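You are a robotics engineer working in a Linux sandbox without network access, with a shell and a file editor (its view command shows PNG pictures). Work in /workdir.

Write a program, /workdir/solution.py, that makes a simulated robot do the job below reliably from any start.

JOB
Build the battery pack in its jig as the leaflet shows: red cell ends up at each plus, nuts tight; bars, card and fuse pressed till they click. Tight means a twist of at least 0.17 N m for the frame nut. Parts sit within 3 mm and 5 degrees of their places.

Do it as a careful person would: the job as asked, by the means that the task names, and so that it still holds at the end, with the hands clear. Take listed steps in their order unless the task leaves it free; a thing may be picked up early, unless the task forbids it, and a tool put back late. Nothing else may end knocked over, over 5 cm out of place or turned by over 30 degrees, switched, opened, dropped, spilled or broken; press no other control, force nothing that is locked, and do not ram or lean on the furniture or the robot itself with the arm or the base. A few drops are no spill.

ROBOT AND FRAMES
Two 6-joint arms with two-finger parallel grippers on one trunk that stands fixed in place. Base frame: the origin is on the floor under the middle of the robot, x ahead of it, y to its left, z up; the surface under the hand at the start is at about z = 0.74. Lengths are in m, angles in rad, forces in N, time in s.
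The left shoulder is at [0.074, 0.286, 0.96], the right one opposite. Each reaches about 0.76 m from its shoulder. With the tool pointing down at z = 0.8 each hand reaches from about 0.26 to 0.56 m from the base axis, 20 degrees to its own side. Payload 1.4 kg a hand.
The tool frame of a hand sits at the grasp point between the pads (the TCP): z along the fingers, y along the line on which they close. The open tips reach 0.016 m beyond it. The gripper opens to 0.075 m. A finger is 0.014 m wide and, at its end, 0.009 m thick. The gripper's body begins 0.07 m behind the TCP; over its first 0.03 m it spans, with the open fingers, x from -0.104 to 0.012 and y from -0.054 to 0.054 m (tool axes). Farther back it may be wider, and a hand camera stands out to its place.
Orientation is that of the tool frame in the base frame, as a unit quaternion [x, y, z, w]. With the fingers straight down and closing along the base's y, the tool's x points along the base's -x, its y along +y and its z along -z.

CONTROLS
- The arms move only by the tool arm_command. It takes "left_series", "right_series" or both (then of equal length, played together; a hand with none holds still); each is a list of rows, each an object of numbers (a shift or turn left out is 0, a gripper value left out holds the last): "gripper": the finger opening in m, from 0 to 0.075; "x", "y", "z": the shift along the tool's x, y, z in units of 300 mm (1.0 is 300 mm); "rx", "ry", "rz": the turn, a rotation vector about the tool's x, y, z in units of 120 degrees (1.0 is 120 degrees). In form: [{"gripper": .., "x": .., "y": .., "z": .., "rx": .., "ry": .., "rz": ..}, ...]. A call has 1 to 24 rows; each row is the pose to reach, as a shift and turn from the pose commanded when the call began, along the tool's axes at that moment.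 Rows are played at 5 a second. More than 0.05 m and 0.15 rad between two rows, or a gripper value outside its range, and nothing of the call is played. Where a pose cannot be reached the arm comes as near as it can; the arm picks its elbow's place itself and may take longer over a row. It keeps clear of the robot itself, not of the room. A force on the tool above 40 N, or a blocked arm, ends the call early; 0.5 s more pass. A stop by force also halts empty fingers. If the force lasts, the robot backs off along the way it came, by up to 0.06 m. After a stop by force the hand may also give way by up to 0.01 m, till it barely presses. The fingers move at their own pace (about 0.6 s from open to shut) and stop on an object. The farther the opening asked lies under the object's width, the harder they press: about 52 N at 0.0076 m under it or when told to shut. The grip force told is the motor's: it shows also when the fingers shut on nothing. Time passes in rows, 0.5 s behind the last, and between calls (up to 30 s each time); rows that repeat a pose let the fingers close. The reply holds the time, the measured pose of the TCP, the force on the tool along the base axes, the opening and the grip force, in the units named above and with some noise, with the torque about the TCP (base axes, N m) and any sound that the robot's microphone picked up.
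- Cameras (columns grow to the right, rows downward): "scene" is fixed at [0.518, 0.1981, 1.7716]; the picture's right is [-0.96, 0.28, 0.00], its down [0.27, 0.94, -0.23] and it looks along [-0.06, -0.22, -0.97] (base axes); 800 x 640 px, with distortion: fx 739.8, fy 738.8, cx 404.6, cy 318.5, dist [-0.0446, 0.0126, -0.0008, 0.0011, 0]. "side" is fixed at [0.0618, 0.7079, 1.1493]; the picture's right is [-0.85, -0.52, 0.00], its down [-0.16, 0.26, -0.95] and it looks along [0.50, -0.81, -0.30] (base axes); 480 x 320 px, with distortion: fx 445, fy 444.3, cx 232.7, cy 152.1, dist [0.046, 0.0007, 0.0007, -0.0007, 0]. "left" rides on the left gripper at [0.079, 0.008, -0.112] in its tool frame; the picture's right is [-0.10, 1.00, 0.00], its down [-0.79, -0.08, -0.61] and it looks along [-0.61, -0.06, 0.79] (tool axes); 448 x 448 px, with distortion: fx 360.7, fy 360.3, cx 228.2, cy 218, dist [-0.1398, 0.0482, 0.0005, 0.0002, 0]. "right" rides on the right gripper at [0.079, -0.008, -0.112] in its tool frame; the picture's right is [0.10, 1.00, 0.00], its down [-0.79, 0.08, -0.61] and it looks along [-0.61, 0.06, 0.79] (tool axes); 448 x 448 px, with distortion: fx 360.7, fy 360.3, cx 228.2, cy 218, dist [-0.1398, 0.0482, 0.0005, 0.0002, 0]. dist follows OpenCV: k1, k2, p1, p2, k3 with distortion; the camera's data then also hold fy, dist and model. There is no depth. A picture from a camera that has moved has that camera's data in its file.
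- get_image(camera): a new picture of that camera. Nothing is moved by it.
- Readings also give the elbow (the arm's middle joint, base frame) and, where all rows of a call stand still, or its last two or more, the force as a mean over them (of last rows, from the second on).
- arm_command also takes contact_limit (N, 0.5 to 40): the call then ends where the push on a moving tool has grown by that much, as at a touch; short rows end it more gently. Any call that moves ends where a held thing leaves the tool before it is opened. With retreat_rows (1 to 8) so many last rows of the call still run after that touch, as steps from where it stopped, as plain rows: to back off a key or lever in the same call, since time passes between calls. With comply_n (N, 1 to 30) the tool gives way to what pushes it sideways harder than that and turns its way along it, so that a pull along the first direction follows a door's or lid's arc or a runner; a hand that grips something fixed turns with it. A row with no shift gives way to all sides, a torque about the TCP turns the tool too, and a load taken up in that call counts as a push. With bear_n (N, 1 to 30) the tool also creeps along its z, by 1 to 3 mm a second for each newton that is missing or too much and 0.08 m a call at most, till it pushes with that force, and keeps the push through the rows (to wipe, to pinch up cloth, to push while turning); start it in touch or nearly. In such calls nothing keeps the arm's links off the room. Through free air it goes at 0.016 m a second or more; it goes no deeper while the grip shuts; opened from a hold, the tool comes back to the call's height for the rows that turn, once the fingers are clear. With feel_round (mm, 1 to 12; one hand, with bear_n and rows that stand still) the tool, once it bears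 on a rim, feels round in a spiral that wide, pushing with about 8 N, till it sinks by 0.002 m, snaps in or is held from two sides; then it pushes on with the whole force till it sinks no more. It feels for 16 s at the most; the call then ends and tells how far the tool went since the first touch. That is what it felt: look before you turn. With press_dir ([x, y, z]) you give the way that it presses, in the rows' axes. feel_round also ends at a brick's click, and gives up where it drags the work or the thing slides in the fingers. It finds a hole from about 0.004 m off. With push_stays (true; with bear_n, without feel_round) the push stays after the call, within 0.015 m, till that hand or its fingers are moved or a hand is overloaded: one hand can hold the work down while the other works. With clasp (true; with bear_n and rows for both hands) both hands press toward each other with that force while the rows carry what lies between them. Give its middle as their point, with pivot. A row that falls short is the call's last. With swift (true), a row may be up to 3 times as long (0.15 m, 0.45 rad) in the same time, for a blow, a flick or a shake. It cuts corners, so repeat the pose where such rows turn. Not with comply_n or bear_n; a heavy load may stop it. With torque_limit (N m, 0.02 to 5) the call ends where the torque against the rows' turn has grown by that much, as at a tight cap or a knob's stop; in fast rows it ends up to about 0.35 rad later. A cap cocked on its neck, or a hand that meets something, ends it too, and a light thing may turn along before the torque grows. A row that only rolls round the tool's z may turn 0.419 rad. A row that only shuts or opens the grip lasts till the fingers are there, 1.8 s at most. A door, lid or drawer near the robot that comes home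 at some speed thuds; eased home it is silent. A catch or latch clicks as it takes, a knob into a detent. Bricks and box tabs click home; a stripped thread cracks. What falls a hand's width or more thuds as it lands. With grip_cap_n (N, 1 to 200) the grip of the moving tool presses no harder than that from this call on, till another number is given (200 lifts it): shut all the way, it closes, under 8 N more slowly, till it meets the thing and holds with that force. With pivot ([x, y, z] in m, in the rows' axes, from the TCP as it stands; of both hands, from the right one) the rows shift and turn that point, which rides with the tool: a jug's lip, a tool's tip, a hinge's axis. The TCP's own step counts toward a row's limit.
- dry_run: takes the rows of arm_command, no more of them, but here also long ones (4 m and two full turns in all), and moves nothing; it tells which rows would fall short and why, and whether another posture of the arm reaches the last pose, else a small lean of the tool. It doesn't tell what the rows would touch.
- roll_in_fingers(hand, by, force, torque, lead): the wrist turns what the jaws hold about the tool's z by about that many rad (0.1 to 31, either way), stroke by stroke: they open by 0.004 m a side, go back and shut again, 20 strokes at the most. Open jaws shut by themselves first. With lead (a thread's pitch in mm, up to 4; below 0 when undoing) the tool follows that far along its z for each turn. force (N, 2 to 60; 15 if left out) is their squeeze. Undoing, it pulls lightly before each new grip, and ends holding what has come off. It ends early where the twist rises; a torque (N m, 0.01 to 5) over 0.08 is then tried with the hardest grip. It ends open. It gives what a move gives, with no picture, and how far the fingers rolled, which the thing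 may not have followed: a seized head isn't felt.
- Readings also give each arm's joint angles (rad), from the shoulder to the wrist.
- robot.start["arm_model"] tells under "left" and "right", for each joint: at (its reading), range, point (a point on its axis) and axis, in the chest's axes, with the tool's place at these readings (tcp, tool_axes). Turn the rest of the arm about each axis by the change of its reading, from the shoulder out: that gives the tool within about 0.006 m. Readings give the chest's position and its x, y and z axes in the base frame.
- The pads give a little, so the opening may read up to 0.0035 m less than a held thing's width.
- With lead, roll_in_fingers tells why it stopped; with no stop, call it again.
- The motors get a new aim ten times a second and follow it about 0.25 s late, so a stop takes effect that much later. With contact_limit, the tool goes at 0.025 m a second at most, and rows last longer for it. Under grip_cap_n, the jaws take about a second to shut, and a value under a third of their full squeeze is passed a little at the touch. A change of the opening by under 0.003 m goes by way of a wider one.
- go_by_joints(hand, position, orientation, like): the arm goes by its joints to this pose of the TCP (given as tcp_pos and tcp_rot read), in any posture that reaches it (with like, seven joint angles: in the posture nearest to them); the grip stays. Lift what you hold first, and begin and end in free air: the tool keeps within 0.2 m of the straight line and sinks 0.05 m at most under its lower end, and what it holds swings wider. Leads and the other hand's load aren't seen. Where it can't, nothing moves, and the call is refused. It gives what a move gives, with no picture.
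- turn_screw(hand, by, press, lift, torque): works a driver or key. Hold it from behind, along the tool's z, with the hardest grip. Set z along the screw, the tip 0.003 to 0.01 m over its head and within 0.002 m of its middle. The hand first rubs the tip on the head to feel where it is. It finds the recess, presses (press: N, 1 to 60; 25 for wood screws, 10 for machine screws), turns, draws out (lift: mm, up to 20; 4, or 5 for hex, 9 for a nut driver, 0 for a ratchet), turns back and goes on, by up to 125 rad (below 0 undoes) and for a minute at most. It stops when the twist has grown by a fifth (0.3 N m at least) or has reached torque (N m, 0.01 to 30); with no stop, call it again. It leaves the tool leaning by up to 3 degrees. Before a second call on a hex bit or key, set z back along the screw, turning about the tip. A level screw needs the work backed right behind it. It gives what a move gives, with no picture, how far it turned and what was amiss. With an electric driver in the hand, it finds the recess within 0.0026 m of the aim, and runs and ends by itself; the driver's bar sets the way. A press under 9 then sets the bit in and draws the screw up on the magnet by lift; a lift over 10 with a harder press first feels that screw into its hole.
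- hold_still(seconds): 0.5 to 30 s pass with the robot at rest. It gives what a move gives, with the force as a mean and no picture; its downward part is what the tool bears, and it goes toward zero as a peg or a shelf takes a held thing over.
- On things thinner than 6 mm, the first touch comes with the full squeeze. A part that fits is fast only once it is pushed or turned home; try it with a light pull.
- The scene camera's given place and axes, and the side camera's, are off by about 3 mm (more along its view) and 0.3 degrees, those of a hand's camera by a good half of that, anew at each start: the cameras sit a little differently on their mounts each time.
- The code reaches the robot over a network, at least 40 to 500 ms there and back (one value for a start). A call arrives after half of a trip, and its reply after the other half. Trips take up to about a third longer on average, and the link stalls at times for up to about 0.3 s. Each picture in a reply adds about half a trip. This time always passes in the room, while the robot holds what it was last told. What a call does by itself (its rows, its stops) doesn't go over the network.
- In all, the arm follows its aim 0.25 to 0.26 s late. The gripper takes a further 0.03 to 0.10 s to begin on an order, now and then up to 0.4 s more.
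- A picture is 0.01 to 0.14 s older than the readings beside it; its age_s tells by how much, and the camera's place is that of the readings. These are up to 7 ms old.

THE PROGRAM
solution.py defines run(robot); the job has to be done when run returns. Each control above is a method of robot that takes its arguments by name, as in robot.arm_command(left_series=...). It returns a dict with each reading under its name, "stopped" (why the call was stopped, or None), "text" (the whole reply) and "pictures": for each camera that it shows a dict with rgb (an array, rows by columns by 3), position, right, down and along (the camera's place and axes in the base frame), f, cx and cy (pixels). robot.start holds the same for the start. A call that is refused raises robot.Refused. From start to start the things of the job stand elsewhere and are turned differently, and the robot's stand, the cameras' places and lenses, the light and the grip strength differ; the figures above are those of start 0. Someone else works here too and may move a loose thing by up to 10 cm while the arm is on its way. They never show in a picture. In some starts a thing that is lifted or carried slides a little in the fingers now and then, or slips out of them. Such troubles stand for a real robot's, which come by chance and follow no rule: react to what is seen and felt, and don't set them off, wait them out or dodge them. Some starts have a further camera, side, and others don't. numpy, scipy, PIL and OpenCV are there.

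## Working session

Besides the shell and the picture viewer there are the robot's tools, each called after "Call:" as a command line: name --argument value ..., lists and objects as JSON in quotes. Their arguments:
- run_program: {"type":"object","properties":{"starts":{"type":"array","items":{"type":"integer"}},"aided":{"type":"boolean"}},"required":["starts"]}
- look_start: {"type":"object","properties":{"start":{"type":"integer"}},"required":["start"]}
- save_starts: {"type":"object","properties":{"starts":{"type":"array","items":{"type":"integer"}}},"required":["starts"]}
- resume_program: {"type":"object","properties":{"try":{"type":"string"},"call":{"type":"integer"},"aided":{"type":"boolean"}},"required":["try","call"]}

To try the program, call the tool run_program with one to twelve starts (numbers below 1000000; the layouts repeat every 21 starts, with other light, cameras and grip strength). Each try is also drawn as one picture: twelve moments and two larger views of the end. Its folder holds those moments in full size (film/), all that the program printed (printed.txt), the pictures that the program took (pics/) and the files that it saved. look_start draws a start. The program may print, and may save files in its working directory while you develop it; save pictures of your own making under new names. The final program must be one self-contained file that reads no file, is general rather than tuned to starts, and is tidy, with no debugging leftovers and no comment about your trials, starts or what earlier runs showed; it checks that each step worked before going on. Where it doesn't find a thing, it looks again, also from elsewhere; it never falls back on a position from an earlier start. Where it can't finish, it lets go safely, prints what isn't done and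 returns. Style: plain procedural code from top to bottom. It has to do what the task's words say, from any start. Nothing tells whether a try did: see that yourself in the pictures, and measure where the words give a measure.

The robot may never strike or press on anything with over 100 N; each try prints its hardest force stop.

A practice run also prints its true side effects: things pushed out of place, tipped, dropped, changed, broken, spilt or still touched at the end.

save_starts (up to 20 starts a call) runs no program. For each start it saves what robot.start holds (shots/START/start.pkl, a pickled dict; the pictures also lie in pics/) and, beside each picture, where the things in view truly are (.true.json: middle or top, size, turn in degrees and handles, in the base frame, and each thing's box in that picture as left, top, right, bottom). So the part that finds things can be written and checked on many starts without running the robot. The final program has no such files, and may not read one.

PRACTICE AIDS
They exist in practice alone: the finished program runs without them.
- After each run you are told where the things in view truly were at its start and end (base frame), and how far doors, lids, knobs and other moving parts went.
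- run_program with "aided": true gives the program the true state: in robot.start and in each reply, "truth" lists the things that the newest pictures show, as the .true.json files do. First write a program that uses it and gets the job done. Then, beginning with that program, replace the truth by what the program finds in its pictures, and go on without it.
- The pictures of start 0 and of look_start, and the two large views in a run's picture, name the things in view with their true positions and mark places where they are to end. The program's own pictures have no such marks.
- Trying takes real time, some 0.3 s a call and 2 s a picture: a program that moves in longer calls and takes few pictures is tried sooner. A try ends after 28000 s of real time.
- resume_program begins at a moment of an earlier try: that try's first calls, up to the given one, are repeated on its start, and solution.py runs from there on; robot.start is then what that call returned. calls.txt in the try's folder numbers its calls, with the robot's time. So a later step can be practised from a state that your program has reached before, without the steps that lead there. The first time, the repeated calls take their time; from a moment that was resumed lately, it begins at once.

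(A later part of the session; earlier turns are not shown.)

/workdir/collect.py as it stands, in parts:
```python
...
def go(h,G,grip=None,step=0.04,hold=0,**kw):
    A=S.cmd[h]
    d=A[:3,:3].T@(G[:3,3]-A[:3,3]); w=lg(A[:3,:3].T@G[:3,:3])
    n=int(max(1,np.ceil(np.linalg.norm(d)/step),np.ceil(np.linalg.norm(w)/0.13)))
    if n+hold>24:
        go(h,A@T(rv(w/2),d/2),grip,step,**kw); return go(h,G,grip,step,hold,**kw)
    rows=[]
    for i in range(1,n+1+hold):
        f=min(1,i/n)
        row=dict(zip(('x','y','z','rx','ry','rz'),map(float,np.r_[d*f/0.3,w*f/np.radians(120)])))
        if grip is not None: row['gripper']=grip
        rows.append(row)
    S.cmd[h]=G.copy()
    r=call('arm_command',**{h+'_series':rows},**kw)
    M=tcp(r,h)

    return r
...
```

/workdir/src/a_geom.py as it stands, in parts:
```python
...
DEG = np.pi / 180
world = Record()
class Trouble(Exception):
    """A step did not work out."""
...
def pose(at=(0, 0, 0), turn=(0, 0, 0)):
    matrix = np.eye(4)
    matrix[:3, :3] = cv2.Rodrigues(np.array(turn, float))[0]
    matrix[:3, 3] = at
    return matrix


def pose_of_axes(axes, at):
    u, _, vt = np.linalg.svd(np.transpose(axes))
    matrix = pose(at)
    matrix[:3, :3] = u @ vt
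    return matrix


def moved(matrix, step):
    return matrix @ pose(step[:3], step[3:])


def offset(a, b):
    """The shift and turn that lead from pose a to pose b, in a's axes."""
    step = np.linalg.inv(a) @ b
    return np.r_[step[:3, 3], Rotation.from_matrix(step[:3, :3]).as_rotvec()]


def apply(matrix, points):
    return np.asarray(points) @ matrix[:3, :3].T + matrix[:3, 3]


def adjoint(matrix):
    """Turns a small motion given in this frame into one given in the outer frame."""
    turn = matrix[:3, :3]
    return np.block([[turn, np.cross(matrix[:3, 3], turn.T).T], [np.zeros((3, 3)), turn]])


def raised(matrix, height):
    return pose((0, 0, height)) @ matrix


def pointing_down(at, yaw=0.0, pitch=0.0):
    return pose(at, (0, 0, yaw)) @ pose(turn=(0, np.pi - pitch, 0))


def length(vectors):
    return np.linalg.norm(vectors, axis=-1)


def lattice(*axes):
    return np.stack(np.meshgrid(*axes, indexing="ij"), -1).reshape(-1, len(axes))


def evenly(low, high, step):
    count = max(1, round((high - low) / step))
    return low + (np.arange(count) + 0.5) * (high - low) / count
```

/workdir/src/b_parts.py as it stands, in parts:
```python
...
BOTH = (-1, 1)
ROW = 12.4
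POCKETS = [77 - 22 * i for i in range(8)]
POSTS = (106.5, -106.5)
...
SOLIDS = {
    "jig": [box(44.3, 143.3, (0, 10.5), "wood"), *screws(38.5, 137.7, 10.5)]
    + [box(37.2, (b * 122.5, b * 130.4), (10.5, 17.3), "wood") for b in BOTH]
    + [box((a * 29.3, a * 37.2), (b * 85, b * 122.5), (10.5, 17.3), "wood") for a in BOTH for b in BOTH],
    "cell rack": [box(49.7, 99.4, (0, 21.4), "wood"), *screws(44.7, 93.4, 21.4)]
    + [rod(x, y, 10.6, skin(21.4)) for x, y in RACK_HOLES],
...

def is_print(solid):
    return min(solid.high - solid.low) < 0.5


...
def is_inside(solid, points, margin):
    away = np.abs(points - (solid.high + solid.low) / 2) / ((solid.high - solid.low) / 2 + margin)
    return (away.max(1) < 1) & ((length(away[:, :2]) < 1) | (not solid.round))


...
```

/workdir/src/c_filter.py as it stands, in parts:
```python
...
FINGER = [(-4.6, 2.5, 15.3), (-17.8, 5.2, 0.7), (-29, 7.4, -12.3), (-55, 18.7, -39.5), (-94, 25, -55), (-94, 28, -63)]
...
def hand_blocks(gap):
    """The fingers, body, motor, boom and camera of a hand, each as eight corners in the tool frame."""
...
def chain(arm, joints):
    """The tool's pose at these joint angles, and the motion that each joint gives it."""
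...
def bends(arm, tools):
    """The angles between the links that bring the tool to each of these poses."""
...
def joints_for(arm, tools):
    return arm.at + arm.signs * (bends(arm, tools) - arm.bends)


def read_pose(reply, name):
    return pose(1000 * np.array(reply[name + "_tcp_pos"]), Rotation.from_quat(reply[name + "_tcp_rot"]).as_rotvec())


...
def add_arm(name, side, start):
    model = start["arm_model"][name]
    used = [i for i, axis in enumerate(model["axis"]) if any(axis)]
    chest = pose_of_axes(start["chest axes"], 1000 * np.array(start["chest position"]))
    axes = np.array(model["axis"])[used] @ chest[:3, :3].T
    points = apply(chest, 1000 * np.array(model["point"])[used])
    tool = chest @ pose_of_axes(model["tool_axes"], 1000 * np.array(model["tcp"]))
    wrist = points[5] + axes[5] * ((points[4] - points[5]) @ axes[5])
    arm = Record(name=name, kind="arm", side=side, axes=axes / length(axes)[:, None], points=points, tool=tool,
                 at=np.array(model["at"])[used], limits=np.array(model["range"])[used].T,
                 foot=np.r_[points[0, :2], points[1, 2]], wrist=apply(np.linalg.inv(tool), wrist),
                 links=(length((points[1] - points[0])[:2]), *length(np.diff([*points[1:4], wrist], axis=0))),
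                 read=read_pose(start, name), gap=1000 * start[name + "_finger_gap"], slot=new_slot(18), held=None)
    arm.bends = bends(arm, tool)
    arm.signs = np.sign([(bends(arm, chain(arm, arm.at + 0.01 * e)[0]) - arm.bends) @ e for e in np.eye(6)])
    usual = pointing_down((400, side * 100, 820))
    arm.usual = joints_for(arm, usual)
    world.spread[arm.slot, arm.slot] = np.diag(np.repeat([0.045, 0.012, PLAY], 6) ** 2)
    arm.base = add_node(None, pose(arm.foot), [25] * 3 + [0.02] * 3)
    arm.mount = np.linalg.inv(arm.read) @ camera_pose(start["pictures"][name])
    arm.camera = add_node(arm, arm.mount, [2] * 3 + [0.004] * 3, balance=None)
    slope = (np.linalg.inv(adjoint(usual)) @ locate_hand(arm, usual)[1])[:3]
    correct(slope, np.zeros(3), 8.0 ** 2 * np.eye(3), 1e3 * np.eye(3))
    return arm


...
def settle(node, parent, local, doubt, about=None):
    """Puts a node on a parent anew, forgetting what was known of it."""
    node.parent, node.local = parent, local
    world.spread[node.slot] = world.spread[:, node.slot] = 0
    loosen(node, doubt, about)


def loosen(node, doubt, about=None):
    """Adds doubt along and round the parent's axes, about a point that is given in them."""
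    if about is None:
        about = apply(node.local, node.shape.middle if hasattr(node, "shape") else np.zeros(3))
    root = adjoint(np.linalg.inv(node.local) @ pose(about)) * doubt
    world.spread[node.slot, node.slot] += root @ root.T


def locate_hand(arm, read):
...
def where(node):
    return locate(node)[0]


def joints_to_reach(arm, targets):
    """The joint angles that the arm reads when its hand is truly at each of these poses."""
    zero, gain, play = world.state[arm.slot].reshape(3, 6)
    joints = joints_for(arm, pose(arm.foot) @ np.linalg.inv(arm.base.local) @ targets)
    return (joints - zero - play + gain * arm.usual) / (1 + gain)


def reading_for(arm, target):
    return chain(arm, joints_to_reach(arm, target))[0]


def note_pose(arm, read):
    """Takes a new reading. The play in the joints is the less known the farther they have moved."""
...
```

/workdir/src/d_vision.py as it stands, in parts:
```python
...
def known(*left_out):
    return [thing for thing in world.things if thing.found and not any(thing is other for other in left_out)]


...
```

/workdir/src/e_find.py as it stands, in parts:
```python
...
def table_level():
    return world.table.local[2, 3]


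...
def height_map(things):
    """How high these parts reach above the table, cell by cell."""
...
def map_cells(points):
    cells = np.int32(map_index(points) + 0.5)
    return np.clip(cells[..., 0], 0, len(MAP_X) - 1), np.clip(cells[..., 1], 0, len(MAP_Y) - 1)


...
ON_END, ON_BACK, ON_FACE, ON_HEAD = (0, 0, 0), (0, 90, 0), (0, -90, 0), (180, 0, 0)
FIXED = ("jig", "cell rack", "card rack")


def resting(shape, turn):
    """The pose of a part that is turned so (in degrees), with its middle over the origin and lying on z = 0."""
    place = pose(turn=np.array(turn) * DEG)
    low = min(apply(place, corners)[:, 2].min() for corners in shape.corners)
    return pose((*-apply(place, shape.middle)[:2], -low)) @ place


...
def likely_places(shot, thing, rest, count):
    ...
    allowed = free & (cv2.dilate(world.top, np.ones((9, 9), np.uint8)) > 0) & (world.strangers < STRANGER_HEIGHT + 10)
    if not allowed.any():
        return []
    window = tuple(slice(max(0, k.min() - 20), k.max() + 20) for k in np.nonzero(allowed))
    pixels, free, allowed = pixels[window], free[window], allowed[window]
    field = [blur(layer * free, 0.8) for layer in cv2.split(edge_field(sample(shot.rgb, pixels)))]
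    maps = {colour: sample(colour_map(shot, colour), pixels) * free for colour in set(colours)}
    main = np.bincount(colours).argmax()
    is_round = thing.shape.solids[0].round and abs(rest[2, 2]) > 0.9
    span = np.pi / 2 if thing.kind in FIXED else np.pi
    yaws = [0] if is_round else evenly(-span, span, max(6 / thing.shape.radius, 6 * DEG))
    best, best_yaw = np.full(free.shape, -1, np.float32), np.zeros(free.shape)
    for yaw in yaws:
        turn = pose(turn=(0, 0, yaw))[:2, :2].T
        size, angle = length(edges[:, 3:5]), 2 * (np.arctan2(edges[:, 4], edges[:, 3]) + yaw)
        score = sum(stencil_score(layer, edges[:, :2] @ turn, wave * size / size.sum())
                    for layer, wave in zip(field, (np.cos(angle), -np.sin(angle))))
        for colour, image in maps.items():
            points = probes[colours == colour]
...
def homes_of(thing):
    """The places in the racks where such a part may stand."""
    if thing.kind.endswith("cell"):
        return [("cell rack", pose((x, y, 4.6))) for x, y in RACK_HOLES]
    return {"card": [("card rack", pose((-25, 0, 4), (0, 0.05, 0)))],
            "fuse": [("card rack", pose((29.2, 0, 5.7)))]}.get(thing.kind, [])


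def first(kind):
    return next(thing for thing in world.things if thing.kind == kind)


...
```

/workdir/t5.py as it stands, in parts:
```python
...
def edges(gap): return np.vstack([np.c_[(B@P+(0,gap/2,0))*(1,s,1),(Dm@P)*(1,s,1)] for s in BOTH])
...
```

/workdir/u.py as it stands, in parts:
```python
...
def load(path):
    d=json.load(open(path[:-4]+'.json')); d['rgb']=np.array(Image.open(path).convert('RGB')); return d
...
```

View /workdir/v/a.png

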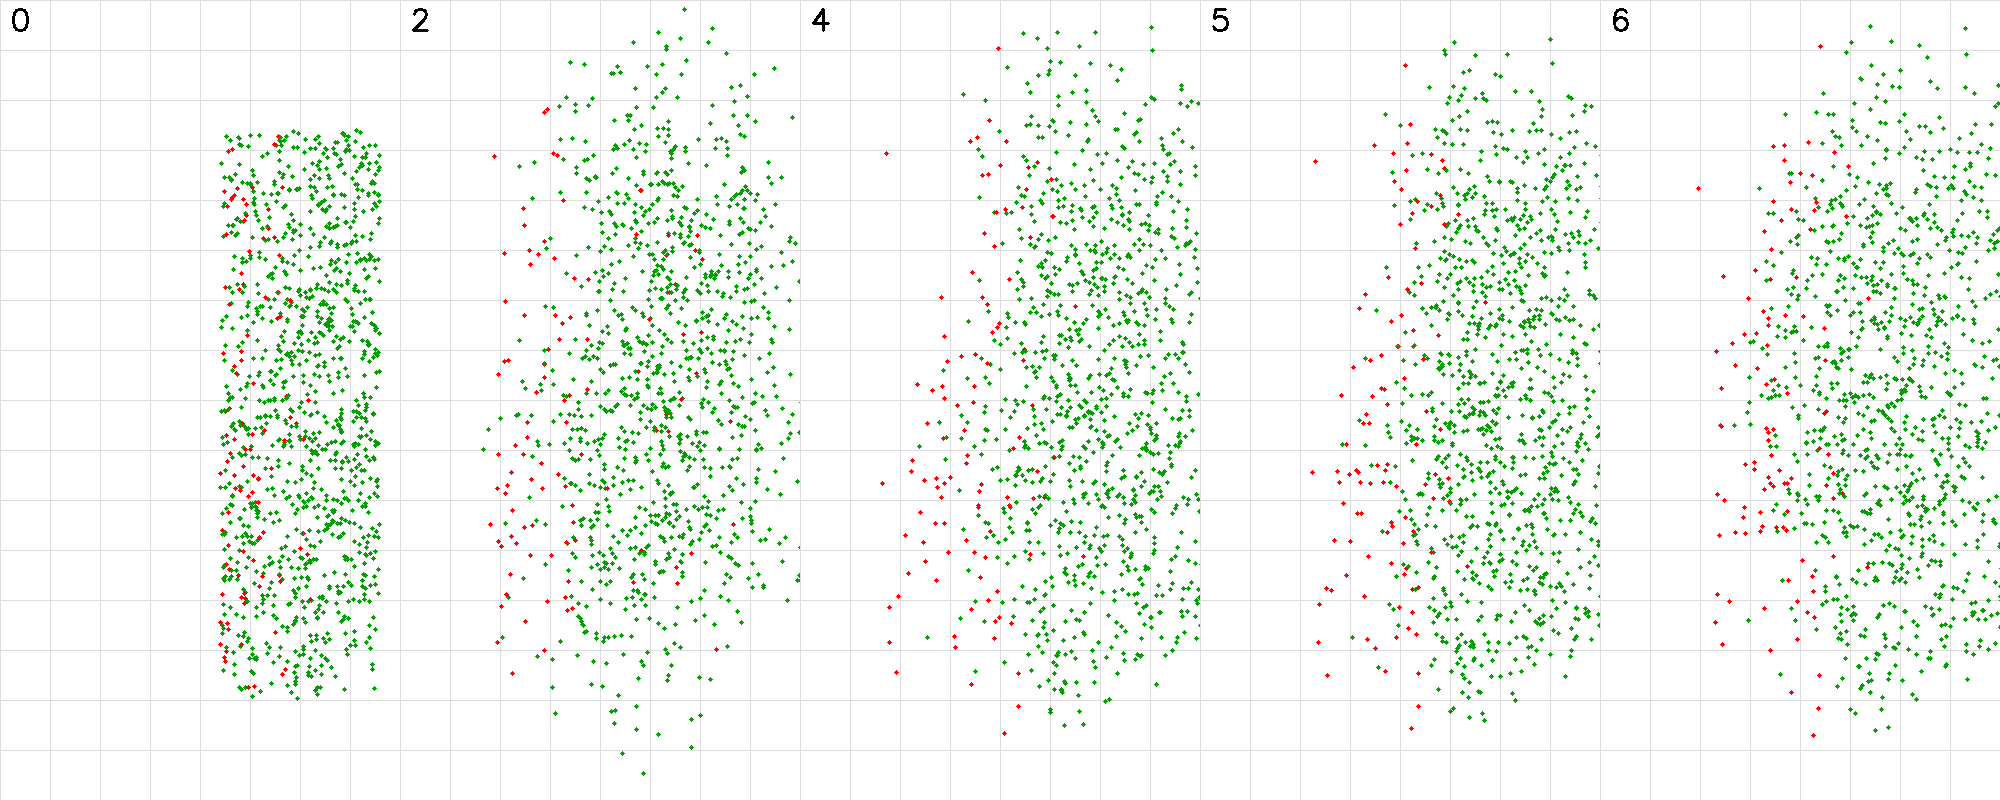

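```bash
cd /workdir; cat > d2.py <<'E'
from lib import *
blocks=np.vstack(hand_blocks(75)[-4:])
X=[];B=[];J=[];GG=[]
for k in range(3):
    out,arms=pickle.load(open(f'runs/010_start{k}/dry.pkl','rb'))
    for name,G,j,t in out:
        bad='every row' not in t
        if bad and '4' not in t.split('(')[0]: continue
        X.append(apply(G,blocks)); B.append(bad); J.append(j); GG.append(G)
X=np.array(X);B=np.array(B);J=np.array(J)
for zl,zh in ((0,2000),(0,960),(0,930),(0,900),(820,960),(850,930)):
    m=np.where((X[...,2]>zl)&(X[...,2]<zh),X[...,0],400).min(1)
    print(zl,zh,[(t,int((B&(m>t)).sum()),int((~B&(m<t)).sum())) for t in range(100,200,10)])
m=X[...,0].min(1)
for i in np.flatnonzero(B&(m>135)): print(GG[i][:3,3].round(),J[i].round(2),m[i].round(),X[i][X[i,:,0].argmin()].round())
print()
for i in np.flatnonzero(~B&(m<125)): print(GG[i][:3,3].round(),J[i].round(2),m[i].round(),X[i][X[i,:,0].argmin()].round())
E
OMP_NUM_THREADS=1 python d2.py
```

```text
0 2000 [(100, 73, 13), (110, 59, 22), (120, 50, 32), (130, 37, 45), (140, 26, 67), (150, 16, 101), (160, 4, 142), (170, 0, 204), (180, 0, 281), (190, 0, 359)]
0 960 [(100, 74, 13), (110, 62, 20), (120, 51, 29), (130, 38, 40), (140, 26, 60), (150, 16, 92), (160, 4, 125), (170, 0, 185), (180, 0, 255), (190, 0, 328)]
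0 930 [(100, 74, 12), (110, 62, 16), (120, 53, 27), (130, 40, 35), (140, 28, 53), (150, 17, 73), (160, 5, 99), (170, 1, 153), (180, 1, 220), (190, 1, 292)]
0 900 [(100, 76, 10), (110, 66, 11), (120, 57, 16), (130, 44, 22), (140, 30, 31), (150, 18, 48), (160, 6, 75), (170, 2, 113), (180, 2, 169), (190, 2, 225)]
820 960 [(100, 76, 13), (110, 63, 20), (120, 53, 29), (130, 40, 40), (140, 29, 60), (150, 19, 92), (160, 6, 123), (170, 0, 182), (180, 0, 249), (190, 0, 326)]
850 930 [(100, 86, 12), (110, 74, 16), (120, 66, 27), (130, 56, 35), (140, 46, 51), (150, 36, 72), (160, 24, 93), (170, 13, 137), (180, 9, 198), (190, 7, 276)]
[253. 362. 821.] [-0.9   0.36  2.4   0.72  1.06  0.95] 153.0 [153. 471. 847.]
[279. 257. 788.] [0.45 0.04 2.7  0.19 2.14 1.19] 157.0 [157. 160. 830.]
[221. -94. 803.] [1.18 0.62 1.72 0.47 1.58 0.03] 147.0 [147.  22. 887.]
[254. 167. 791.] [ 0.89  0.27  2.41  0.52  1.73 -1.22] 148.0 [148.  98. 873.]
[251. 101. 806.] [ 0.91  0.28  2.25  0.59  1.49 -1.2 ] 157.0 [157.  49. 877.]
[ 287. -153.  810.] [ 0.56 -0.1   2.92 -0.48  1.55 -0.02] 143.0 [ 143. -225.  822.]
[245.  54. 782.] [ 1.12  0.44  2.45 -0.57  1.68  0.1 ] 136.0 [136. -47. 928.]
[ 233. -400.  763.] [-0.42  0.19  2.62  0.39  1.95  1.72] 151.0 [ 151. -429.  858.]
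[283. 124. 800.] [ 1.26  1.15  0.85  1.24  1.84 -1.22] 153.0 [153. 155. 869.]
[301.  -2. 850.] [1.15 0.53 1.79 0.85 2.43 1.6 ] 147.0 [147.  47. 852.]
[222. -45. 757.] [ 0.99  0.7   1.83  0.62  1.   -1.59] 153.0 [153. -25. 863.]
[ 225. -139.  831.] [ 0.5  -0.39  2.96 -0.14  1.06 -0.51] 142.0 [ 142. -264.  974.]
[ 284. -109.  754.] [0.96 0.5  2.28 0.38 2.27 1.6 ] 145.0 [145. -32. 782.]
[272. -82. 794.] [ 0.96  0.38  2.18  0.58  1.6  -1.51] 159.0 [159. -61. 891.]
[275.  83. 769.] [ 1.15  0.59  2.22 -0.43  1.9   0.32] 139.0 [139.  -3. 777.]
[228.  80. 816.] [ 1.07  0.36  2.37 -0.43  1.31 -0.23] 163.0 [163.   7. 874.]
[269. 321. 782.] [-0.5   0.05  2.81  0.2   1.32  1.91] 144.0 [144. 363. 853.]
[229. 246. 753.] [ 0.59  0.25  2.66  0.26  1.63 -1.08] 165.0 [165. 147. 846.]
[303.  16. 774.] [1.14 0.63 2.03 0.37 2.47 1.43] 146.0 [146. -17. 769.]
[309. 150. 788.] [0.78 0.24 2.51 0.09 2.21 1.08] 155.0 [155. 108. 815.]
[235. 355. 788.] [-0.63  0.04  2.69  0.43  1.48  1.42] 138.0 [138. 424. 879.]
[249.  54. 812.] [ 1.06  0.5   1.93  0.78  1.64 -0.81] 166.0 [166. -33. 902.]
[229.   4. 777.] [ 0.88  0.38  2.38 -0.04  1.03 -0.85] 167.0 [167. -16. 888.]
[291. 249. 769.] [0.23 0.19 2.58 0.12 1.73 0.57] 159.0 [159. 222. 857.]
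[ 224. -107.  784.] [ 1.24  1.02  1.1   1.05  1.58 -0.45] 158.0 [ 158. -201.  881.]
[ 227. -316.  777.] [ 0.43  0.08  2.82  0.29  1.83 -1.43] 140.0 [ 140. -217.  849.]
[310.  50. 792.] [1.2  0.64 1.96 0.13 2.47 1.07] 146.0 [146.  29. 917.]
[ 283. -362.  782.] [-0.14 -0.01  2.83 -0.15  1.89  0.55] 158.0 [ 158. -271.  830.]
[228.  74. 825.] [ 1.21  0.82  1.29  1.06  1.59 -0.54] 157.0 [157. 164. 921.]
[ 228. -399.  758.] [-0.51  0.18  2.65  0.36  1.85  1.76] 138.0 [ 138. -423.  846.]
[308.   5. 822.] [ 1.07  0.32  2.44 -0.42  2.14  0.48] 146.0 [146. -19. 950.]

[222. -84. 800.] [1.22 0.6  1.78 0.5  1.89 0.87] 80.0 [ 80. -60. 873.]
[244. -86. 869.] [1.34 0.52 1.71 0.68 2.36 1.25] 84.0 [ 84. -67. 878.]
[240. 328. 872.] [ 0.48 -0.46  2.76  0.78  2.   -1.73] 120.0 [120. 254. 922.]
[252. 380. 818.] [-0.31 -0.36  2.87  0.09  1.74  0.27] 117.0 [117. 306. 866.]
[233. 325. 826.] [-0.32 -0.47  2.84  0.39  1.21 -0.73] 90.0 [ 90. 375. 883.]
[225.  65. 866.] [ 1.29  0.73  1.32  1.18  1.71 -0.99] 110.0 [110. 114. 949.]
[233. -54. 859.] [ 1.01 -0.05  2.43  0.25  1.74  0.29] 101.0 [ 101. -132.  912.]
[ 258. -236.  806.] [ 0.33 -0.1   2.67  0.26  1.65  0.25] 121.0 [ 121. -224.  891.]
[223. -55. 860.] [1.11 0.52 1.62 1.01 1.76 1.65] 106.0 [ 106. -100.  961.]
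[239. 128. 842.] [0.75 0.05 2.34 0.56 1.61 0.22] 121.0 [121. 173. 942.]
[245. 151. 878.] [ 0.82 -0.25  2.47  0.6   1.98  0.88] 94.0 [ 94. 154. 934.]
[239. 203. 818.] [ 0.55 -0.23  2.72  0.29  1.76  0.46] 96.0 [ 96. 190. 891.]
[249. 115. 842.] [ 0.94 -0.14  2.6   0.21  2.    0.69] 93.0 [ 93. 117. 881.]
[225. -16. 814.] [1.06 0.26 2.24 0.27 1.64 0.17] 118.0 [ 118. -110.  890.]
[ 247. -243.  879.] [ 0.61 -0.4   2.58  0.75  2.17  1.22] 112.0 [ 112. -163.  917.]
[257. -39. 876.] [1.03 0.25 1.96 0.89 2.03 1.47] 116.0 [116.   5. 941.]
[ 235. -376.  873.] [-0.4  -0.29  2.49  0.71  1.53 -0.16] 105.0 [ 105. -366.  969.]
[ 235. -120.  801.] [0.75 0.19 2.38 0.46 1.7  0.86] 111.0 [ 111. -126.  904.]
[ 243. -103.  873.] [0.95 0.02 2.24 0.79 2.02 1.34] 101.0 [101. -63. 938.]
[230. -67. 772.] [0.91 0.38 2.27 0.44 1.76 1.28] 106.0 [106. -40. 873.]
[251.  46. 812.] [0.93 0.34 2.12 0.57 1.81 1.11] 118.0 [118.  41. 904.]
[225. 347. 817.] [-0.23 -0.17  2.66  0.51  1.47 -0.64] 104.0 [104. 378. 920.]
[226.  80. 858.] [ 1.08 -0.18  2.57  0.21  1.96  0.57] 74.0 [ 74. 120. 894.]
[248. 235. 860.] [ 0.8  -0.43  2.76  0.51  2.36  1.16] 97.0 [ 97. 179. 868.]
[222. 138. 861.] [ 1.04 -0.24  2.56  0.54  2.15  1.1 ] 65.0 [ 65. 138. 899.]
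[222. 229. 848.] [ 0.52 -0.34  2.64  0.68  1.91  1.1 ] 95.0 [ 95. 166. 924.]
[244. -82. 856.] [1.22 0.42 1.86 0.42 1.98 0.7 ] 96.0 [ 96. -39. 902.]
[226. 234. 788.] [ 0.32 -0.03  2.69  0.39  1.73  1.07] 122.0 [122. 165. 890.]
[222. 112. 870.] [ 1.17 -0.18  2.52  0.53  2.27  1.15] 62.0 [ 62. 120. 891.]
[220. -63. 829.] [0.94 0.28 2.12 0.64 1.62 0.47] 108.0 [108. -96. 941.]
[237. -13. 854.] [1.16 0.19 2.17 0.47 2.07 0.98] 82.0 [ 82.  -8. 900.]
[272. -62. 880.] [ 1.09 -0.11  2.54  0.02  2.21  0.63] 112.0 [112. -77. 876.]
[240. -96. 835.] [ 0.87 -0.02  2.48  0.28  1.68  0.24] 110.0 [ 110. -161.  906.]
[ 241. -233.  786.] [0.33 0.02 2.66 0.29 1.7  0.65] 116.0 [ 116. -212.  885.]
[ 228. -149.  865.] [ 0.7  -0.01  2.29  0.75  1.6   0.27] 114.0 [ 114. -178.  976.]
```

```bash
cd /workdir; cat > src/f_plan.py <<'E'

# ---------------------------------------------------------------- grasps

PAD = 9
HOVER = 40
SLACK = 3
BAR_GRIP = (0, 15.7, (0, -8, 8), (15, 12, 9))
CELL_GRIP = (0, 17.8, (0,), (56, 50, 40, 30))
# For each kind: the axis that the fingers close along, the width there, and where the pads
# may lie along the other level axis and along z, the best first.
GRIPS = {
    "holder": [(0, 55.6, (0, -15, 15, -30, 30, -50, 50), (11, 14))],
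    "frame": [(0, 30.2, (0, -20, 20, -45, 45, -70, 70, -100, 100), (9, 11))],
    "plus cell": [CELL_GRIP],
    "minus cell": [CELL_GRIP],
    "nut": [(0, 22.8, (0,), (10, 12, 7.5))],
    "blue bar": [BAR_GRIP, (1, 39, (0, -3, 3), (15, 11))],
    "yellow bar": [(0, 15.7, (0, -12, 12, -28, 28), (15, 12, 9))],
    "red bar": [BAR_GRIP, (1, 39, (0, -3, 3), (15, 11))],
    "card": [(1, 59.2, (0, -3, 3, -6, 6), (30, 34, 24))],
    "fuse": [(1, 28.3, (0, -3, 3, -5.5, 5.5), (22, 26))],
}


def symmetries(thing):
    """The turns about a part's z that leave it the same."""
    count = 24 if is_round(thing) else 2 if thing.kind.endswith(("bar", "fuse")) else 1
    return np.array([pose(turn=(0, 0, 2 * np.pi * k / count)) for k in range(count)])


def hand_skin():
    """Points over a hand that grips nothing, and opens by SLACK a side: x, y, z, the way they
    move as it opens, and how much room they need (0 to 2)."""
    rows = []
    for index, block in enumerate(hand_blocks(0)):
        finger, piece = divmod(index, len(FINGER) - 1)
        side, need = (BOTH[finger], piece // 2) if finger < 2 else (0, 2)
        block[:, 1] += side * np.where(block[:, 1] == 0, -0.5, SLACK)
        sizes = [length(block[-1] - block[-1 - step]) for step in (4, 2, 1)]
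        shares = lattice(*[np.linspace(0, 1, int(size / (5, 10, 18)[need]) + 2) for size in sizes])
        shares = shares[((shares == 0) | (shares == 1)).any(1)]
        points = np.where(lattice((0, 1), (0, 1), (0, 1)), shares[:, None], 1 - shares[:, None]).prod(2) @ block
        rows += [(*point, side, need) for point in points]
    return np.array(rows, np.float32)


SKIN = hand_skin()
BULK = np.vstack(hand_blocks(0)[-4:])


def hand_points(tools, widths):
    tools = np.float32(tools)
    opening = np.float32(widths)[:, None] / 2 * tools[:, :3, 1]
    return SKIN[:, :3] @ tools[:, :3, :3].transpose(0, 2, 1) + tools[:, None, :3, 3] + opening[:, None] * SKIN[:, 3, None]


def grips_of(thing):
    """All the poses of a hand on a part, with their widths and how poorly they hold."""
    tools, widths, costs = [], [], []
    for rank, (axis, width, alongs, heights) in enumerate(GRIPS[thing.kind]):
        for sign in BOTH if len(symmetries(thing)) == 1 else (1,):
            closing = sign * np.eye(3)[axis]
            upright = pose_of_axes([np.cross(closing, (0, 0, -1)), closing, (0, 0, -1)], 0) @ pose((0, 0, -PAD))
            for angle, along, height in lattice(np.arange(0, 360, 7.5) * DEG, alongs, heights):
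                tools.append(pose(along * np.eye(3)[1 - axis] + (0, 0, height), closing * angle) @ upright)
                widths.append(width)
                costs.append(2 * rank + 3 * abs(along) / max(max(alongs), 10) + abs(height - heights[0]) / 8)
    tools, widths, costs = np.array(tools), np.array(widths), np.array(costs)
    body = hand_points(tools, widths)[:, SKIN[:, 4] == 2].reshape(-1, 3)
    free = ~np.any([is_inside(solid, body, 8).reshape(len(tools), -1).any(1) for solid in thing.shape.solids], 0)
    return Record(tools=tools[free], widths=widths[free], costs=costs[free])


def room_around(*left_out):
    """Height maps of everything but these parts, each with a wider margin than the one before."""
    things = [thing for thing in known(*left_out) if thing.parent.kind != "arm"]
    heights = np.maximum(height_map(things), world.strangers)
    heights[(heights == 0) & (cv2.dilate(world.top, np.ones((9, 9), np.uint8)) == 0)] = -50
    return np.array([cv2.dilate(heights, cv2.getStructuringElement(cv2.MORPH_ELLIPSE, (2 * cells + 1,) * 2)) + above
                     for cells, above in ((0, 0.8), (1, 0.8), (2, 1.5), (4, 6), (8, 14))])


def crowding(tools, widths, room):
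    """A cost for how near the hand comes to things at each pose; infinite where it would touch them."""
    costs, need = np.zeros(len(tools)), np.int32(SKIN[:, 4])
    for start in range(0, len(tools), 100):
        batch = slice(start, start + 100)
        points = hand_points(tools[batch], widths[batch])
        rows, columns = map_cells(points)
        cells = np.ravel_multi_index((need, rows, columns), room.shape)
        for level, cost in ((2, 0.5), (1, 2.5), (0, np.inf)):
            costs[batch][(room[level:].ravel()[cells] > points[..., 2] - float(table_level())).any(1)] = cost
    return costs


def body_room(tools):
    """How far ahead of the robot's base axis the whole hand stays."""
    return (tools[..., 0, :3] @ BULK.T).min(-1) + tools[..., 0, 3]


def strain(arm, tools):
    """A cost for how near its limits the arm is at each pose; infinite beyond them."""
    joints = joints_to_reach(arm, tools)
    slack = np.minimum(joints - arm.limits[0], arm.limits[1] - joints).min(-1)
    elbow = arm.bends[2] + arm.signs[2] * (joints[..., 2] - arm.at[2])
    cost = 4 * np.exp(-slack / 0.15) + 3 * np.exp((0.25 - elbow) / 0.3) + np.maximum(180 - body_room(tools), 0) / 12
    return np.where((slack > 0.05) & (elbow > 0.25) & (body_room(tools) > 115), cost, np.inf)


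# ---------------------------------------------------------------- planning a part's way

REGRASP = 7


def station(thing, place, lift=HOVER):
    """A place of a part, with the cost of each way to hold it there (by arm, equal turn and grip)."""
    tools = (place @ symmetries(thing))[:, None] @ thing.grips.tools
    pitch = np.arctan2(-tools[..., 2, 0], -tools[..., 2, 2])
    use = (np.abs(tools[..., 2, 1]) < 0.3) & (pitch > -42 * DEG) & (pitch < 70 * DEG)
    costs = np.full((len(world.arms), *use.shape), np.inf, np.float32)
    for row, arm in zip(costs, world.arms):
        row[use] = np.maximum(strain(arm, tools[use]), strain(arm, raised(tools[use], lift)))
    return Record(place=place, costs=costs + np.float32((pitch / DEG - 10) / 30) ** 2, checked=False)


def check_room(thing, stop, room):
    """Adds to a station's costs how near the hand comes to other things."""
    turns, grips = np.nonzero(np.isfinite(stop.costs).any(0))
    tools = stop.place @ symmetries(thing)[turns] @ thing.grips.tools[grips]
    stop.costs[:, turns, grips] += crowding(tools, thing.grips.widths[grips], room)
    stop.checked = True
    return stop


def free_spots(thing, room):
    """Poses in which a part may be put down for a new grasp."""
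    spots = [where(first(kind)) @ local for kind, local in homes_of(thing) if thing.kind == "fuse"]
    taken = (room[3] > 7) | (cv2.erode(world.top, np.ones((15, 15), np.uint8)) == 0)
    rest = resting(thing.shape, RESTS[thing.kind][0])
    corners = apply(rest, np.vstack(thing.shape.corners))
    sole = lattice(*[evenly(low - 6, high + 6, 6) for low, high in zip(corners.min(0)[:2], corners.max(0)[:2])], [0])
    centres = lattice(np.arange(260, 620, 20), np.arange(-400, 401, 20), [table_level()])
    for yaw in [0] if is_round(thing) else np.arange(0, 2 * np.pi / (len(symmetries(thing)) if rest[2, 2] > 0.9 else 1), 15 * DEG):
        turn = pose(turn=(0, 0, yaw))
        free = centres[~taken[map_cells(centres[:, None] + apply(turn, sole))].any(1)]
        while len(free):
            spots.append(pose(free[0]) @ turn @ rest)
            free = free[length(free - free[0]) > (50 if is_round(thing) else 70)]
    return spots


def best_way(thing, start, spots, goal):
    """The cheapest way from station to station: its cost and its legs as (from, to, arm, grip)."""
    stops = [goal, *spots]
    costs = np.array([stop.costs.min(1) for stop in stops])
    onward, holding = np.r_[0, np.full(len(spots), np.inf)], []
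    for _ in range(4 if spots else 1):
        table = costs + np.float32(onward)[:, None, None]
        holding.append((table.min(0) + thing.grips.costs, table.argmin(0)))
        onward = np.r_[0, (costs[1:] + holding[-1][0]).min((1, 2)) + REGRASP]
    legs, total = [], (start.costs.min(1) + holding[-1][0]).min()
    while start is not goal and np.isfinite(total):
        value, following = holding.pop()
        arm, grip = np.unravel_index((start.costs.min(1) + value).argmin(), value.shape)
        legs.append((start, stops[following[arm, grip]], arm, grip))
        start = legs[-1][1]
    return total, legs


def is_in_reach(arm, tool):
    """Asks the robot about poses near its body, which the arm's model doesn't cover."""
    if body_room(tool) > 195:
        return True
    joints = np.linspace(joints_for(arm, arm.read), joints_to_reach(arm, tool), 5)[1:]
    rows = rows_for(arm.read, [chain(arm, angles)[0] for angles in joints])
    return "4 (" not in world.robot.dry_run(**{arm.name + "_series": rows})["text"]


def hold_at(thing, stop, arm, grip):
    """The part's pose at a station, in the one of its equal turns that suits this grip."""
    return stop.place @ symmetries(thing)[stop.costs[arm, :, grip].argmin()]


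def plan(thing, seat, by_table):
    """The first leg of a part's best way to its seat, or None."""
    room = room_around(thing)
    start = check_room(thing, station(thing, where(thing)), room)
    goal = check_room(thing, station(thing, seat_pose(seat), seat.depth + 20), room)
    if thing.kind == "nut":
        goal.costs[..., thing.grips.tools[:, 2, 2] > -0.999] = np.inf
    spots = [station(thing, spot) for spot in free_spots(thing, room)] if by_table else []
    for _ in range(150):
        cost, legs = best_way(thing, start, spots, goal)
        if not legs:
            break
        if [check_room(thing, stop, room) for _, stop, _, _ in legs if not stop.checked]:
            continue
        blocked = [(stop, arm, grip) for *ends, arm, grip in legs for stop in ends
                   if not is_in_reach(world.arms[arm], hold_at(thing, stop, arm, grip) @ thing.grips.tools[grip])]
        if not blocked:
            _, stop, arm, grip = legs[0]
            return Record(cost=cost, thing=thing, arm=world.arms[arm], grip=thing.grips.tools[grip],
                          width=thing.grips.widths[grip], start=hold_at(thing, start, arm, grip),
                          end=hold_at(thing, stop, arm, grip), is_last=stop is goal, legs=legs)
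        for stop, arm, grip in blocked:
            tools = (stop.place @ symmetries(thing))[:, None] @ thing.grips.tools
            tool = hold_at(thing, stop, arm, grip) @ thing.grips.tools[grip]
            alike = (tools[..., :3, :3] * tool[:3, :3]).sum((-1, -2)) > 2.99
            stop.costs[arm][alike & (body_room(tools) < body_room(tool) + 1)] = np.inf
    return None
E
cat > src/g_move.py <<'E'

# ---------------------------------------------------------------- moving

ROW_UNITS = np.repeat([300, 120 * DEG], 3)


def act(control, **arguments):
    """Calls the robot and takes in its readings."""
    reply = getattr(world.robot, control)(**arguments)
    for arm in world.arms:
        note_pose(arm, read_pose(reply, arm.name))
        arm.gap = 1000 * reply[arm.name + "_finger_gap"]
    return reply


def rows_for(origin, readings):
    return [dict(zip(("x", "y", "z", "rx", "ry", "rz"), map(float, offset(origin, reading) / ROW_UNITS)))
            for reading in readings]


def play(arm, readings, gap=None, **options):
    """Moves a hand through poses that are given as the robot reads them."""
    for start in range(0, len(readings), 24):
        rows = rows_for(readings[start - 1] if start else arm.read, readings[start:start + 24])
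        if gap is not None:
            rows[0]["gripper"] = float(np.clip(gap, 0, 75)) / 1000
        reply = act("arm_command", **{arm.name + "_series": rows}, **options)
        if reply["stopped"]:
            break
    return reply


def between(start, end, step=35.0, turn=0.12):
    """Poses in a straight line after start and up to end."""
    motion = offset(start, end)
    count = int(max(length(motion[:3]) / step, length(motion[3:]) / turn)) + 1
    return [moved(start, motion * (k + 1) / count) for k in range(count)]


def go(arm, target, step=35.0, gap=None, **options):
    """Moves a hand straight to where it truly is at the target."""
    return play(arm, between(arm.read, reading_for(arm, target), step), gap, **options)


def check_move(arm, reply):
    if arm.held and arm.gap < arm.held.width - 5:
        raise Trouble(f"the {arm.held.kind} slipped out of the fingers")
    if reply["stopped"]:
        raise Trouble(f"the {arm.name} arm was stopped: {reply['stopped']}")


def servo(arm, target, within, step=20.0):
    """Corrects a hand till its grasp point, or what it holds, is at the target: its joints stick a little."""
    point = apply(arm.held.local, (0, 0, 0)) if arm.held else np.zeros(3)
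    for attempt in range(6):
        miss = offset(where(arm) @ pose(point), target @ pose(point))
        level = target[:2, :3] @ miss[:3]
        if length(level) < within and length(miss[:3]) < within + 0.7 and length(miss[3:]) < 0.006 + 0.006 * within:
            break
        check_move(arm, go(arm, target if attempt < 2 else moved(where(arm), 0.7 * offset(where(arm), target)), step))


def spaced(arm, joints, step, turn):
    """Read poses along a path of joint angles, as far apart as a row may be."""
    poses = [chain(arm, angles)[0] for angles in joints]
    motions = np.array([offset(a, b) for a, b in zip(poses, poses[1:])])
    rows = np.r_[0, np.cumsum(np.maximum(length(motions[:, :3]) / step, length(motions[:, 3:]) / turn))]
    shares = np.linspace(0, 1, int(rows[-1]) + 3)[1:]
    marks = rows[-1] * np.minimum(shares * 1.1, 0.5 + shares / 2)
    return [chain(arm, angles)[0] for angles in np.transpose([np.interp(marks, rows, angle) for angle in joints.T])]


def park_pose(arm):
    return pointing_down((200, arm.side * 520, 980), arm.side * 50 * DEG)


def path_depth(arm, joints, room):
    """How deep the hand and its load come into the room that other things need."""
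    reads = np.array([chain(arm, angles)[0] for angles in joints])
    tools = np.array([locate_hand(arm, read)[0] for read in reads])
    points = hand_points(tools, np.full(len(tools), max(arm.gap, 30)))
    if arm.held:
        load = apply(arm.held.local, arm.held.shape.edges[::3, :3])
        points = np.hstack([points, [apply(tool, load) for tool in tools]])
    body = np.minimum(body_room(reads[[0, -1]]).min(), 170) - body_room(reads)[reads[:, 2, 3] < 930].min(initial=999)
    return max((room[map_cells(points)] + table_level() - points[..., 2]).max(), body - 3)


def route(arm, target):
    """Joint angles that lead up, over everything and down to the target, by the lowest clear way."""
    start, room = where(arm), room_around()[-1]
    ends = [joints_for(arm, arm.read), joints_to_reach(arm, target)]
    drawn_in = joints_for(arm, pointing_down((330, arm.side * 300, 940)))
    shares, ways = np.linspace(0, 1, 41)[:, None], []
    for lift, pull in sorted(lattice(np.arange(0, 141, 20), (0, 0.3, 0.6, 1)), key=lambda way: way @ (1, 150)):
        level = min(start[2, 3], target[2, 3]) + lift
        up, down = (joints_to_reach(arm, np.array([raised(end, share * max(0, level - end[2, 3])) for share in shares[::4, 0]]))
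                    for end in (start, target))
        over = up[-1] + shares * (down[-1] - up[-1])
        over[:, 1:5] += pull * np.sin(np.pi * shares) * (drawn_in - over)[:, 1:5]
        over = np.clip(over, *(arm.limits + [[0.02], [-0.02]]))
        ways.append((path_depth(arm, over, room), np.vstack([ends[0], up[1:-1], over, down[-2:0:-1], ends[1]])))
        if ways[-1][0] <= 0:
            break
    return min(ways, key=lambda way: way[0])[1]


def sweep(arm, joints, gap=None):
    check_move(arm, play(arm, spaced(arm, joints, *((28, 0.11) if arm.held else (40, 0.125))), gap))


def park(arm):
    if length(where(arm)[:3, 3] - park_pose(arm)[:3, 3]) > 100:
        sweep(arm, route(arm, park_pose(arm)))


def travel(arm, target, gap=None):
    """Takes a hand to a pose in free air, with the other one out of the way."""
    for other in world.arms:
        if other is not arm:
            park(other)
    sweep(arm, route(arm, target), gap)


def set_fingers(arm, gap):
    return play(arm, [arm.read] * 3, gap)
E
python - <<'E'
import re
p='/workdir/src/c_filter.py'; s=open(p).read()
s=s.replace('''    root = adjoint(np.linalg.inv(node.local) @ pose(about)) * doubt
''','''    root = adjoint(np.linalg.inv(node.local) @ pose(about)) * doubt
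    root[5] *= not is_round(node)
''')
open(p,'w').write(s)
p='/workdir/src/b_parts.py'; s=open(p).read()
s=s.replace('''def is_print(solid):''','''def is_round(thing):
    return thing.kind.endswith(("cell", "nut"))


def is_print(solid):''')
open(p,'w').write(s)
p='/workdir/src/e_find.py'; s=open(p).read()
s=s.replace('''    is_round = thing.shape.solids[0].round and abs(rest[2, 2]) > 0.9
''','')
s=s.replace("yaws = [0] if is_round else","yaws = [0] if is_round(thing) and abs(rest[2, 2]) > 0.9 else")
s=s.replace('''FIXED = ("jig", "cell rack", "card rack")
''','''FIXED = ("jig", "cell rack", "card rack")
# The ways in which each kind may lie, the usual one first.
RESTS = {kind: [ON_END] for kind in SOLIDS} | {"fuse": [ON_BACK], "card": [ON_BACK, ON_FACE], "frame": [ON_END, ON_BACK, ON_FACE]}
RESTS |= {kind: [ON_END, ON_BACK] for kind in SOLIDS if kind.endswith(("cell", "nut", "bar"))}
''')
open(p,'w').write(s)
E
cat > src/h_seats.py <<'E'

# ---------------------------------------------------------------- the leaflet

def seat(kind, base, at, depth, clicks=False):
    """Where a part goes on another one, and how far it sinks into it on the way."""
    return Record(kind=kind, base=base, local=pose(at), depth=depth, clicks=clicks, thing=None)


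def leaflet_steps():
    cells = [[seat(kind, "holder", (ROW, POCKETS[i], 4), 13.4) for i in pockets]
             for kind, pockets in (("plus cell", (0, 1, 4, 5)), ("minus cell", (2, 3, 6, 7)))]
    return [seat("holder", "jig", (0, 0, 10.5), 7), *cells[0], *cells[1],
            seat("frame", "holder", (ROW, 0, 60), 27),
            *[seat("nut", "holder", (ROW, y, 72.15), 14.7) for y in POSTS],
            *[seat(kind, "holder", (ROW, y, 65.85), 6.3, True)
              for kind, y in (("blue bar", -66), ("yellow bar", 0), ("red bar", 66))],
            seat("card", "holder", (-19.2, -34.3, 5), 12.4, True),
            seat("fuse", "holder", (-19.2, 49.45, 6.6), 10.8, True)]


def seat_pose(seat):
    return where(first(seat.base)) @ seat.local
E
cat > p1.py <<'E'
from lib import *
G={}
class Rb:
    def dry_run(self,**k): return {'text':'every row'}
for k in map(int,sys.argv[1:]):
    world.__dict__.update(pickle.load(open(f'v/w{k}.pkl','rb'))); world.robot=Rb()
    for t in world.things[3:]:
        if t.kind not in G: G[t.kind]=grips_of(t)
        t.grips=G[t.kind]
    done=[]; out=[]; t0=time.time()
    for s in leaflet_steps():
        c=[t for t in known(*done) if t.kind==s.kind]
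        if not c: out.append(s.kind+' MISSING'); continue
        ps=[p for p in (plan(t,s,False) for t in c) if p]
        if not ps or min(p.cost for p in ps)>12: ps=[p for p in (plan(t,s,True) for t in c) if p]
        if not ps: out.append(s.kind+' NOPLAN '+str(where(c[0])[:2,3].round())); t=c[0]
        else:
            p=min(ps,key=lambda p:p.cost); t=p.thing
            pit=lambda M:round(np.arctan2(-M[2,0],-M[2,2])/DEG)
            out.append(f"{s.kind[:2]}{s.kind.split()[-1][0]} {''.join('LR'[l[2]] for l in p.legs)} {p.cost:.0f} p{pit(p.start@p.grip)}/{pit(p.end@p.grip)}")
        done.append(t); settle(t,first(s.base),s.local,np.zeros(6))
    print(k,where(first('jig'))[:2,3].round(),f'{time.time()-t0:.0f}s',' | '.join(out),flush=True)
print(len(SKIN),{k:len(g.tools) for k,g in G.items()})
E
OMP_NUM_THREADS=1 python p1.py 0 1 2
```

```text
Traceback (most recent call last):
  File "/workdir/p1.py", line 1, in <module>
    from lib import *
  File "/workdir/lib.py", line 5, in <module>
    for p in PARTS: exec(compile(open(f'/workdir/src/{p}.py').read(),p+'.py','exec'))
                    ~~~~^^^^^^^^^^^^^^^^^^^^^^^^^^^^^^^^^^^^^^^^^^^^^^^^^^^^^^^^^^^^^
  File "f_plan.py", line 47, in <module>
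  File "f_plan.py", line 38, in hand_skin
numpy._core._exceptions._UFuncOutputCastingError: Cannot cast ufunc 'add' output from dtype('float64') to dtype('int64') with casting rule 'same_kind'
```

```bash
cd /workdir; sed -i 's/        block\[:, 1\] += side \* np.where(block\[:, 1\] == 0, -0.5, SLACK)/        block = block + np.outer(side * np.where(block[:, 1] == 0, -0.5, SLACK), (0, 1, 0))/' src/f_plan.py; OMP_NUM_THREADS=1 timeout 500 python p1.py 0 1 2
```

```text
0 [418. -68.] 6s hoh L 1 p22/22 | plc R 1 p22/23 | plc R 1 p30/30 | plc R 1 p30/30 | plc R 2 p37/38 | mic R 1 p30/30 | mic R 1 p23/23 | mic R 1 p31/30 | mic R 2 p31/30 | frame NOPLAN [633. 110.] | nun L 1 p0/0 | nun R 3 p0/0 | blb R 0 p7/8 | yeb R 1 p7/8 | reb L 2 p7/7 | cac R 2 p35/37 | fuf RR 16 p0/0
1 [365.   5.] 4s hoh L 0 p15/15 | plc R 1 p23/22 | plc R 1 p29/30 | plc R 1 p30/30 | plus cell MISSING | mic R 1 p30/30 | mic R 1 p23/22 | mic R 1 p23/22 | mic R 2 p31/30 | frf L 2 p22/23 | nun L 0 p0/0 | nun L 2 p0/0 | blb R 3 p7/7 | yeb R 1 p15/15 | reb L 3 p7/8 | cac R 2 p36/38 | fuse NOPLAN [ 603. -247.]
2 [371.  81.] 10s hoh L 0 p7/7 | plc L 1 p15/15 | plc R 1 p30/30 | plc R 1 p30/30 | plc R 2 p30/30 | mic R 1 p30/30 | mic R 1 p23/23 | mic R 1 p23/23 | mic R 2 p31/30 | frf L 4 p15/15 | nun L 0 p0/0 | nun L 1 p0/0 | blb R 0 p7/8 | yeb R 1 p15/15 | reb L 0 p8/7 | cac R 2 p35/38 | fuf RR 16 p8/8
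1264 {'holder': 434, 'frame': 1030, 'plus cell': 191, 'minus cell': 191, 'card': 1440, 'yellow bar': 669, 'blue bar': 720, 'red bar': 720, 'nut': 144, 'fuse': 480}
```

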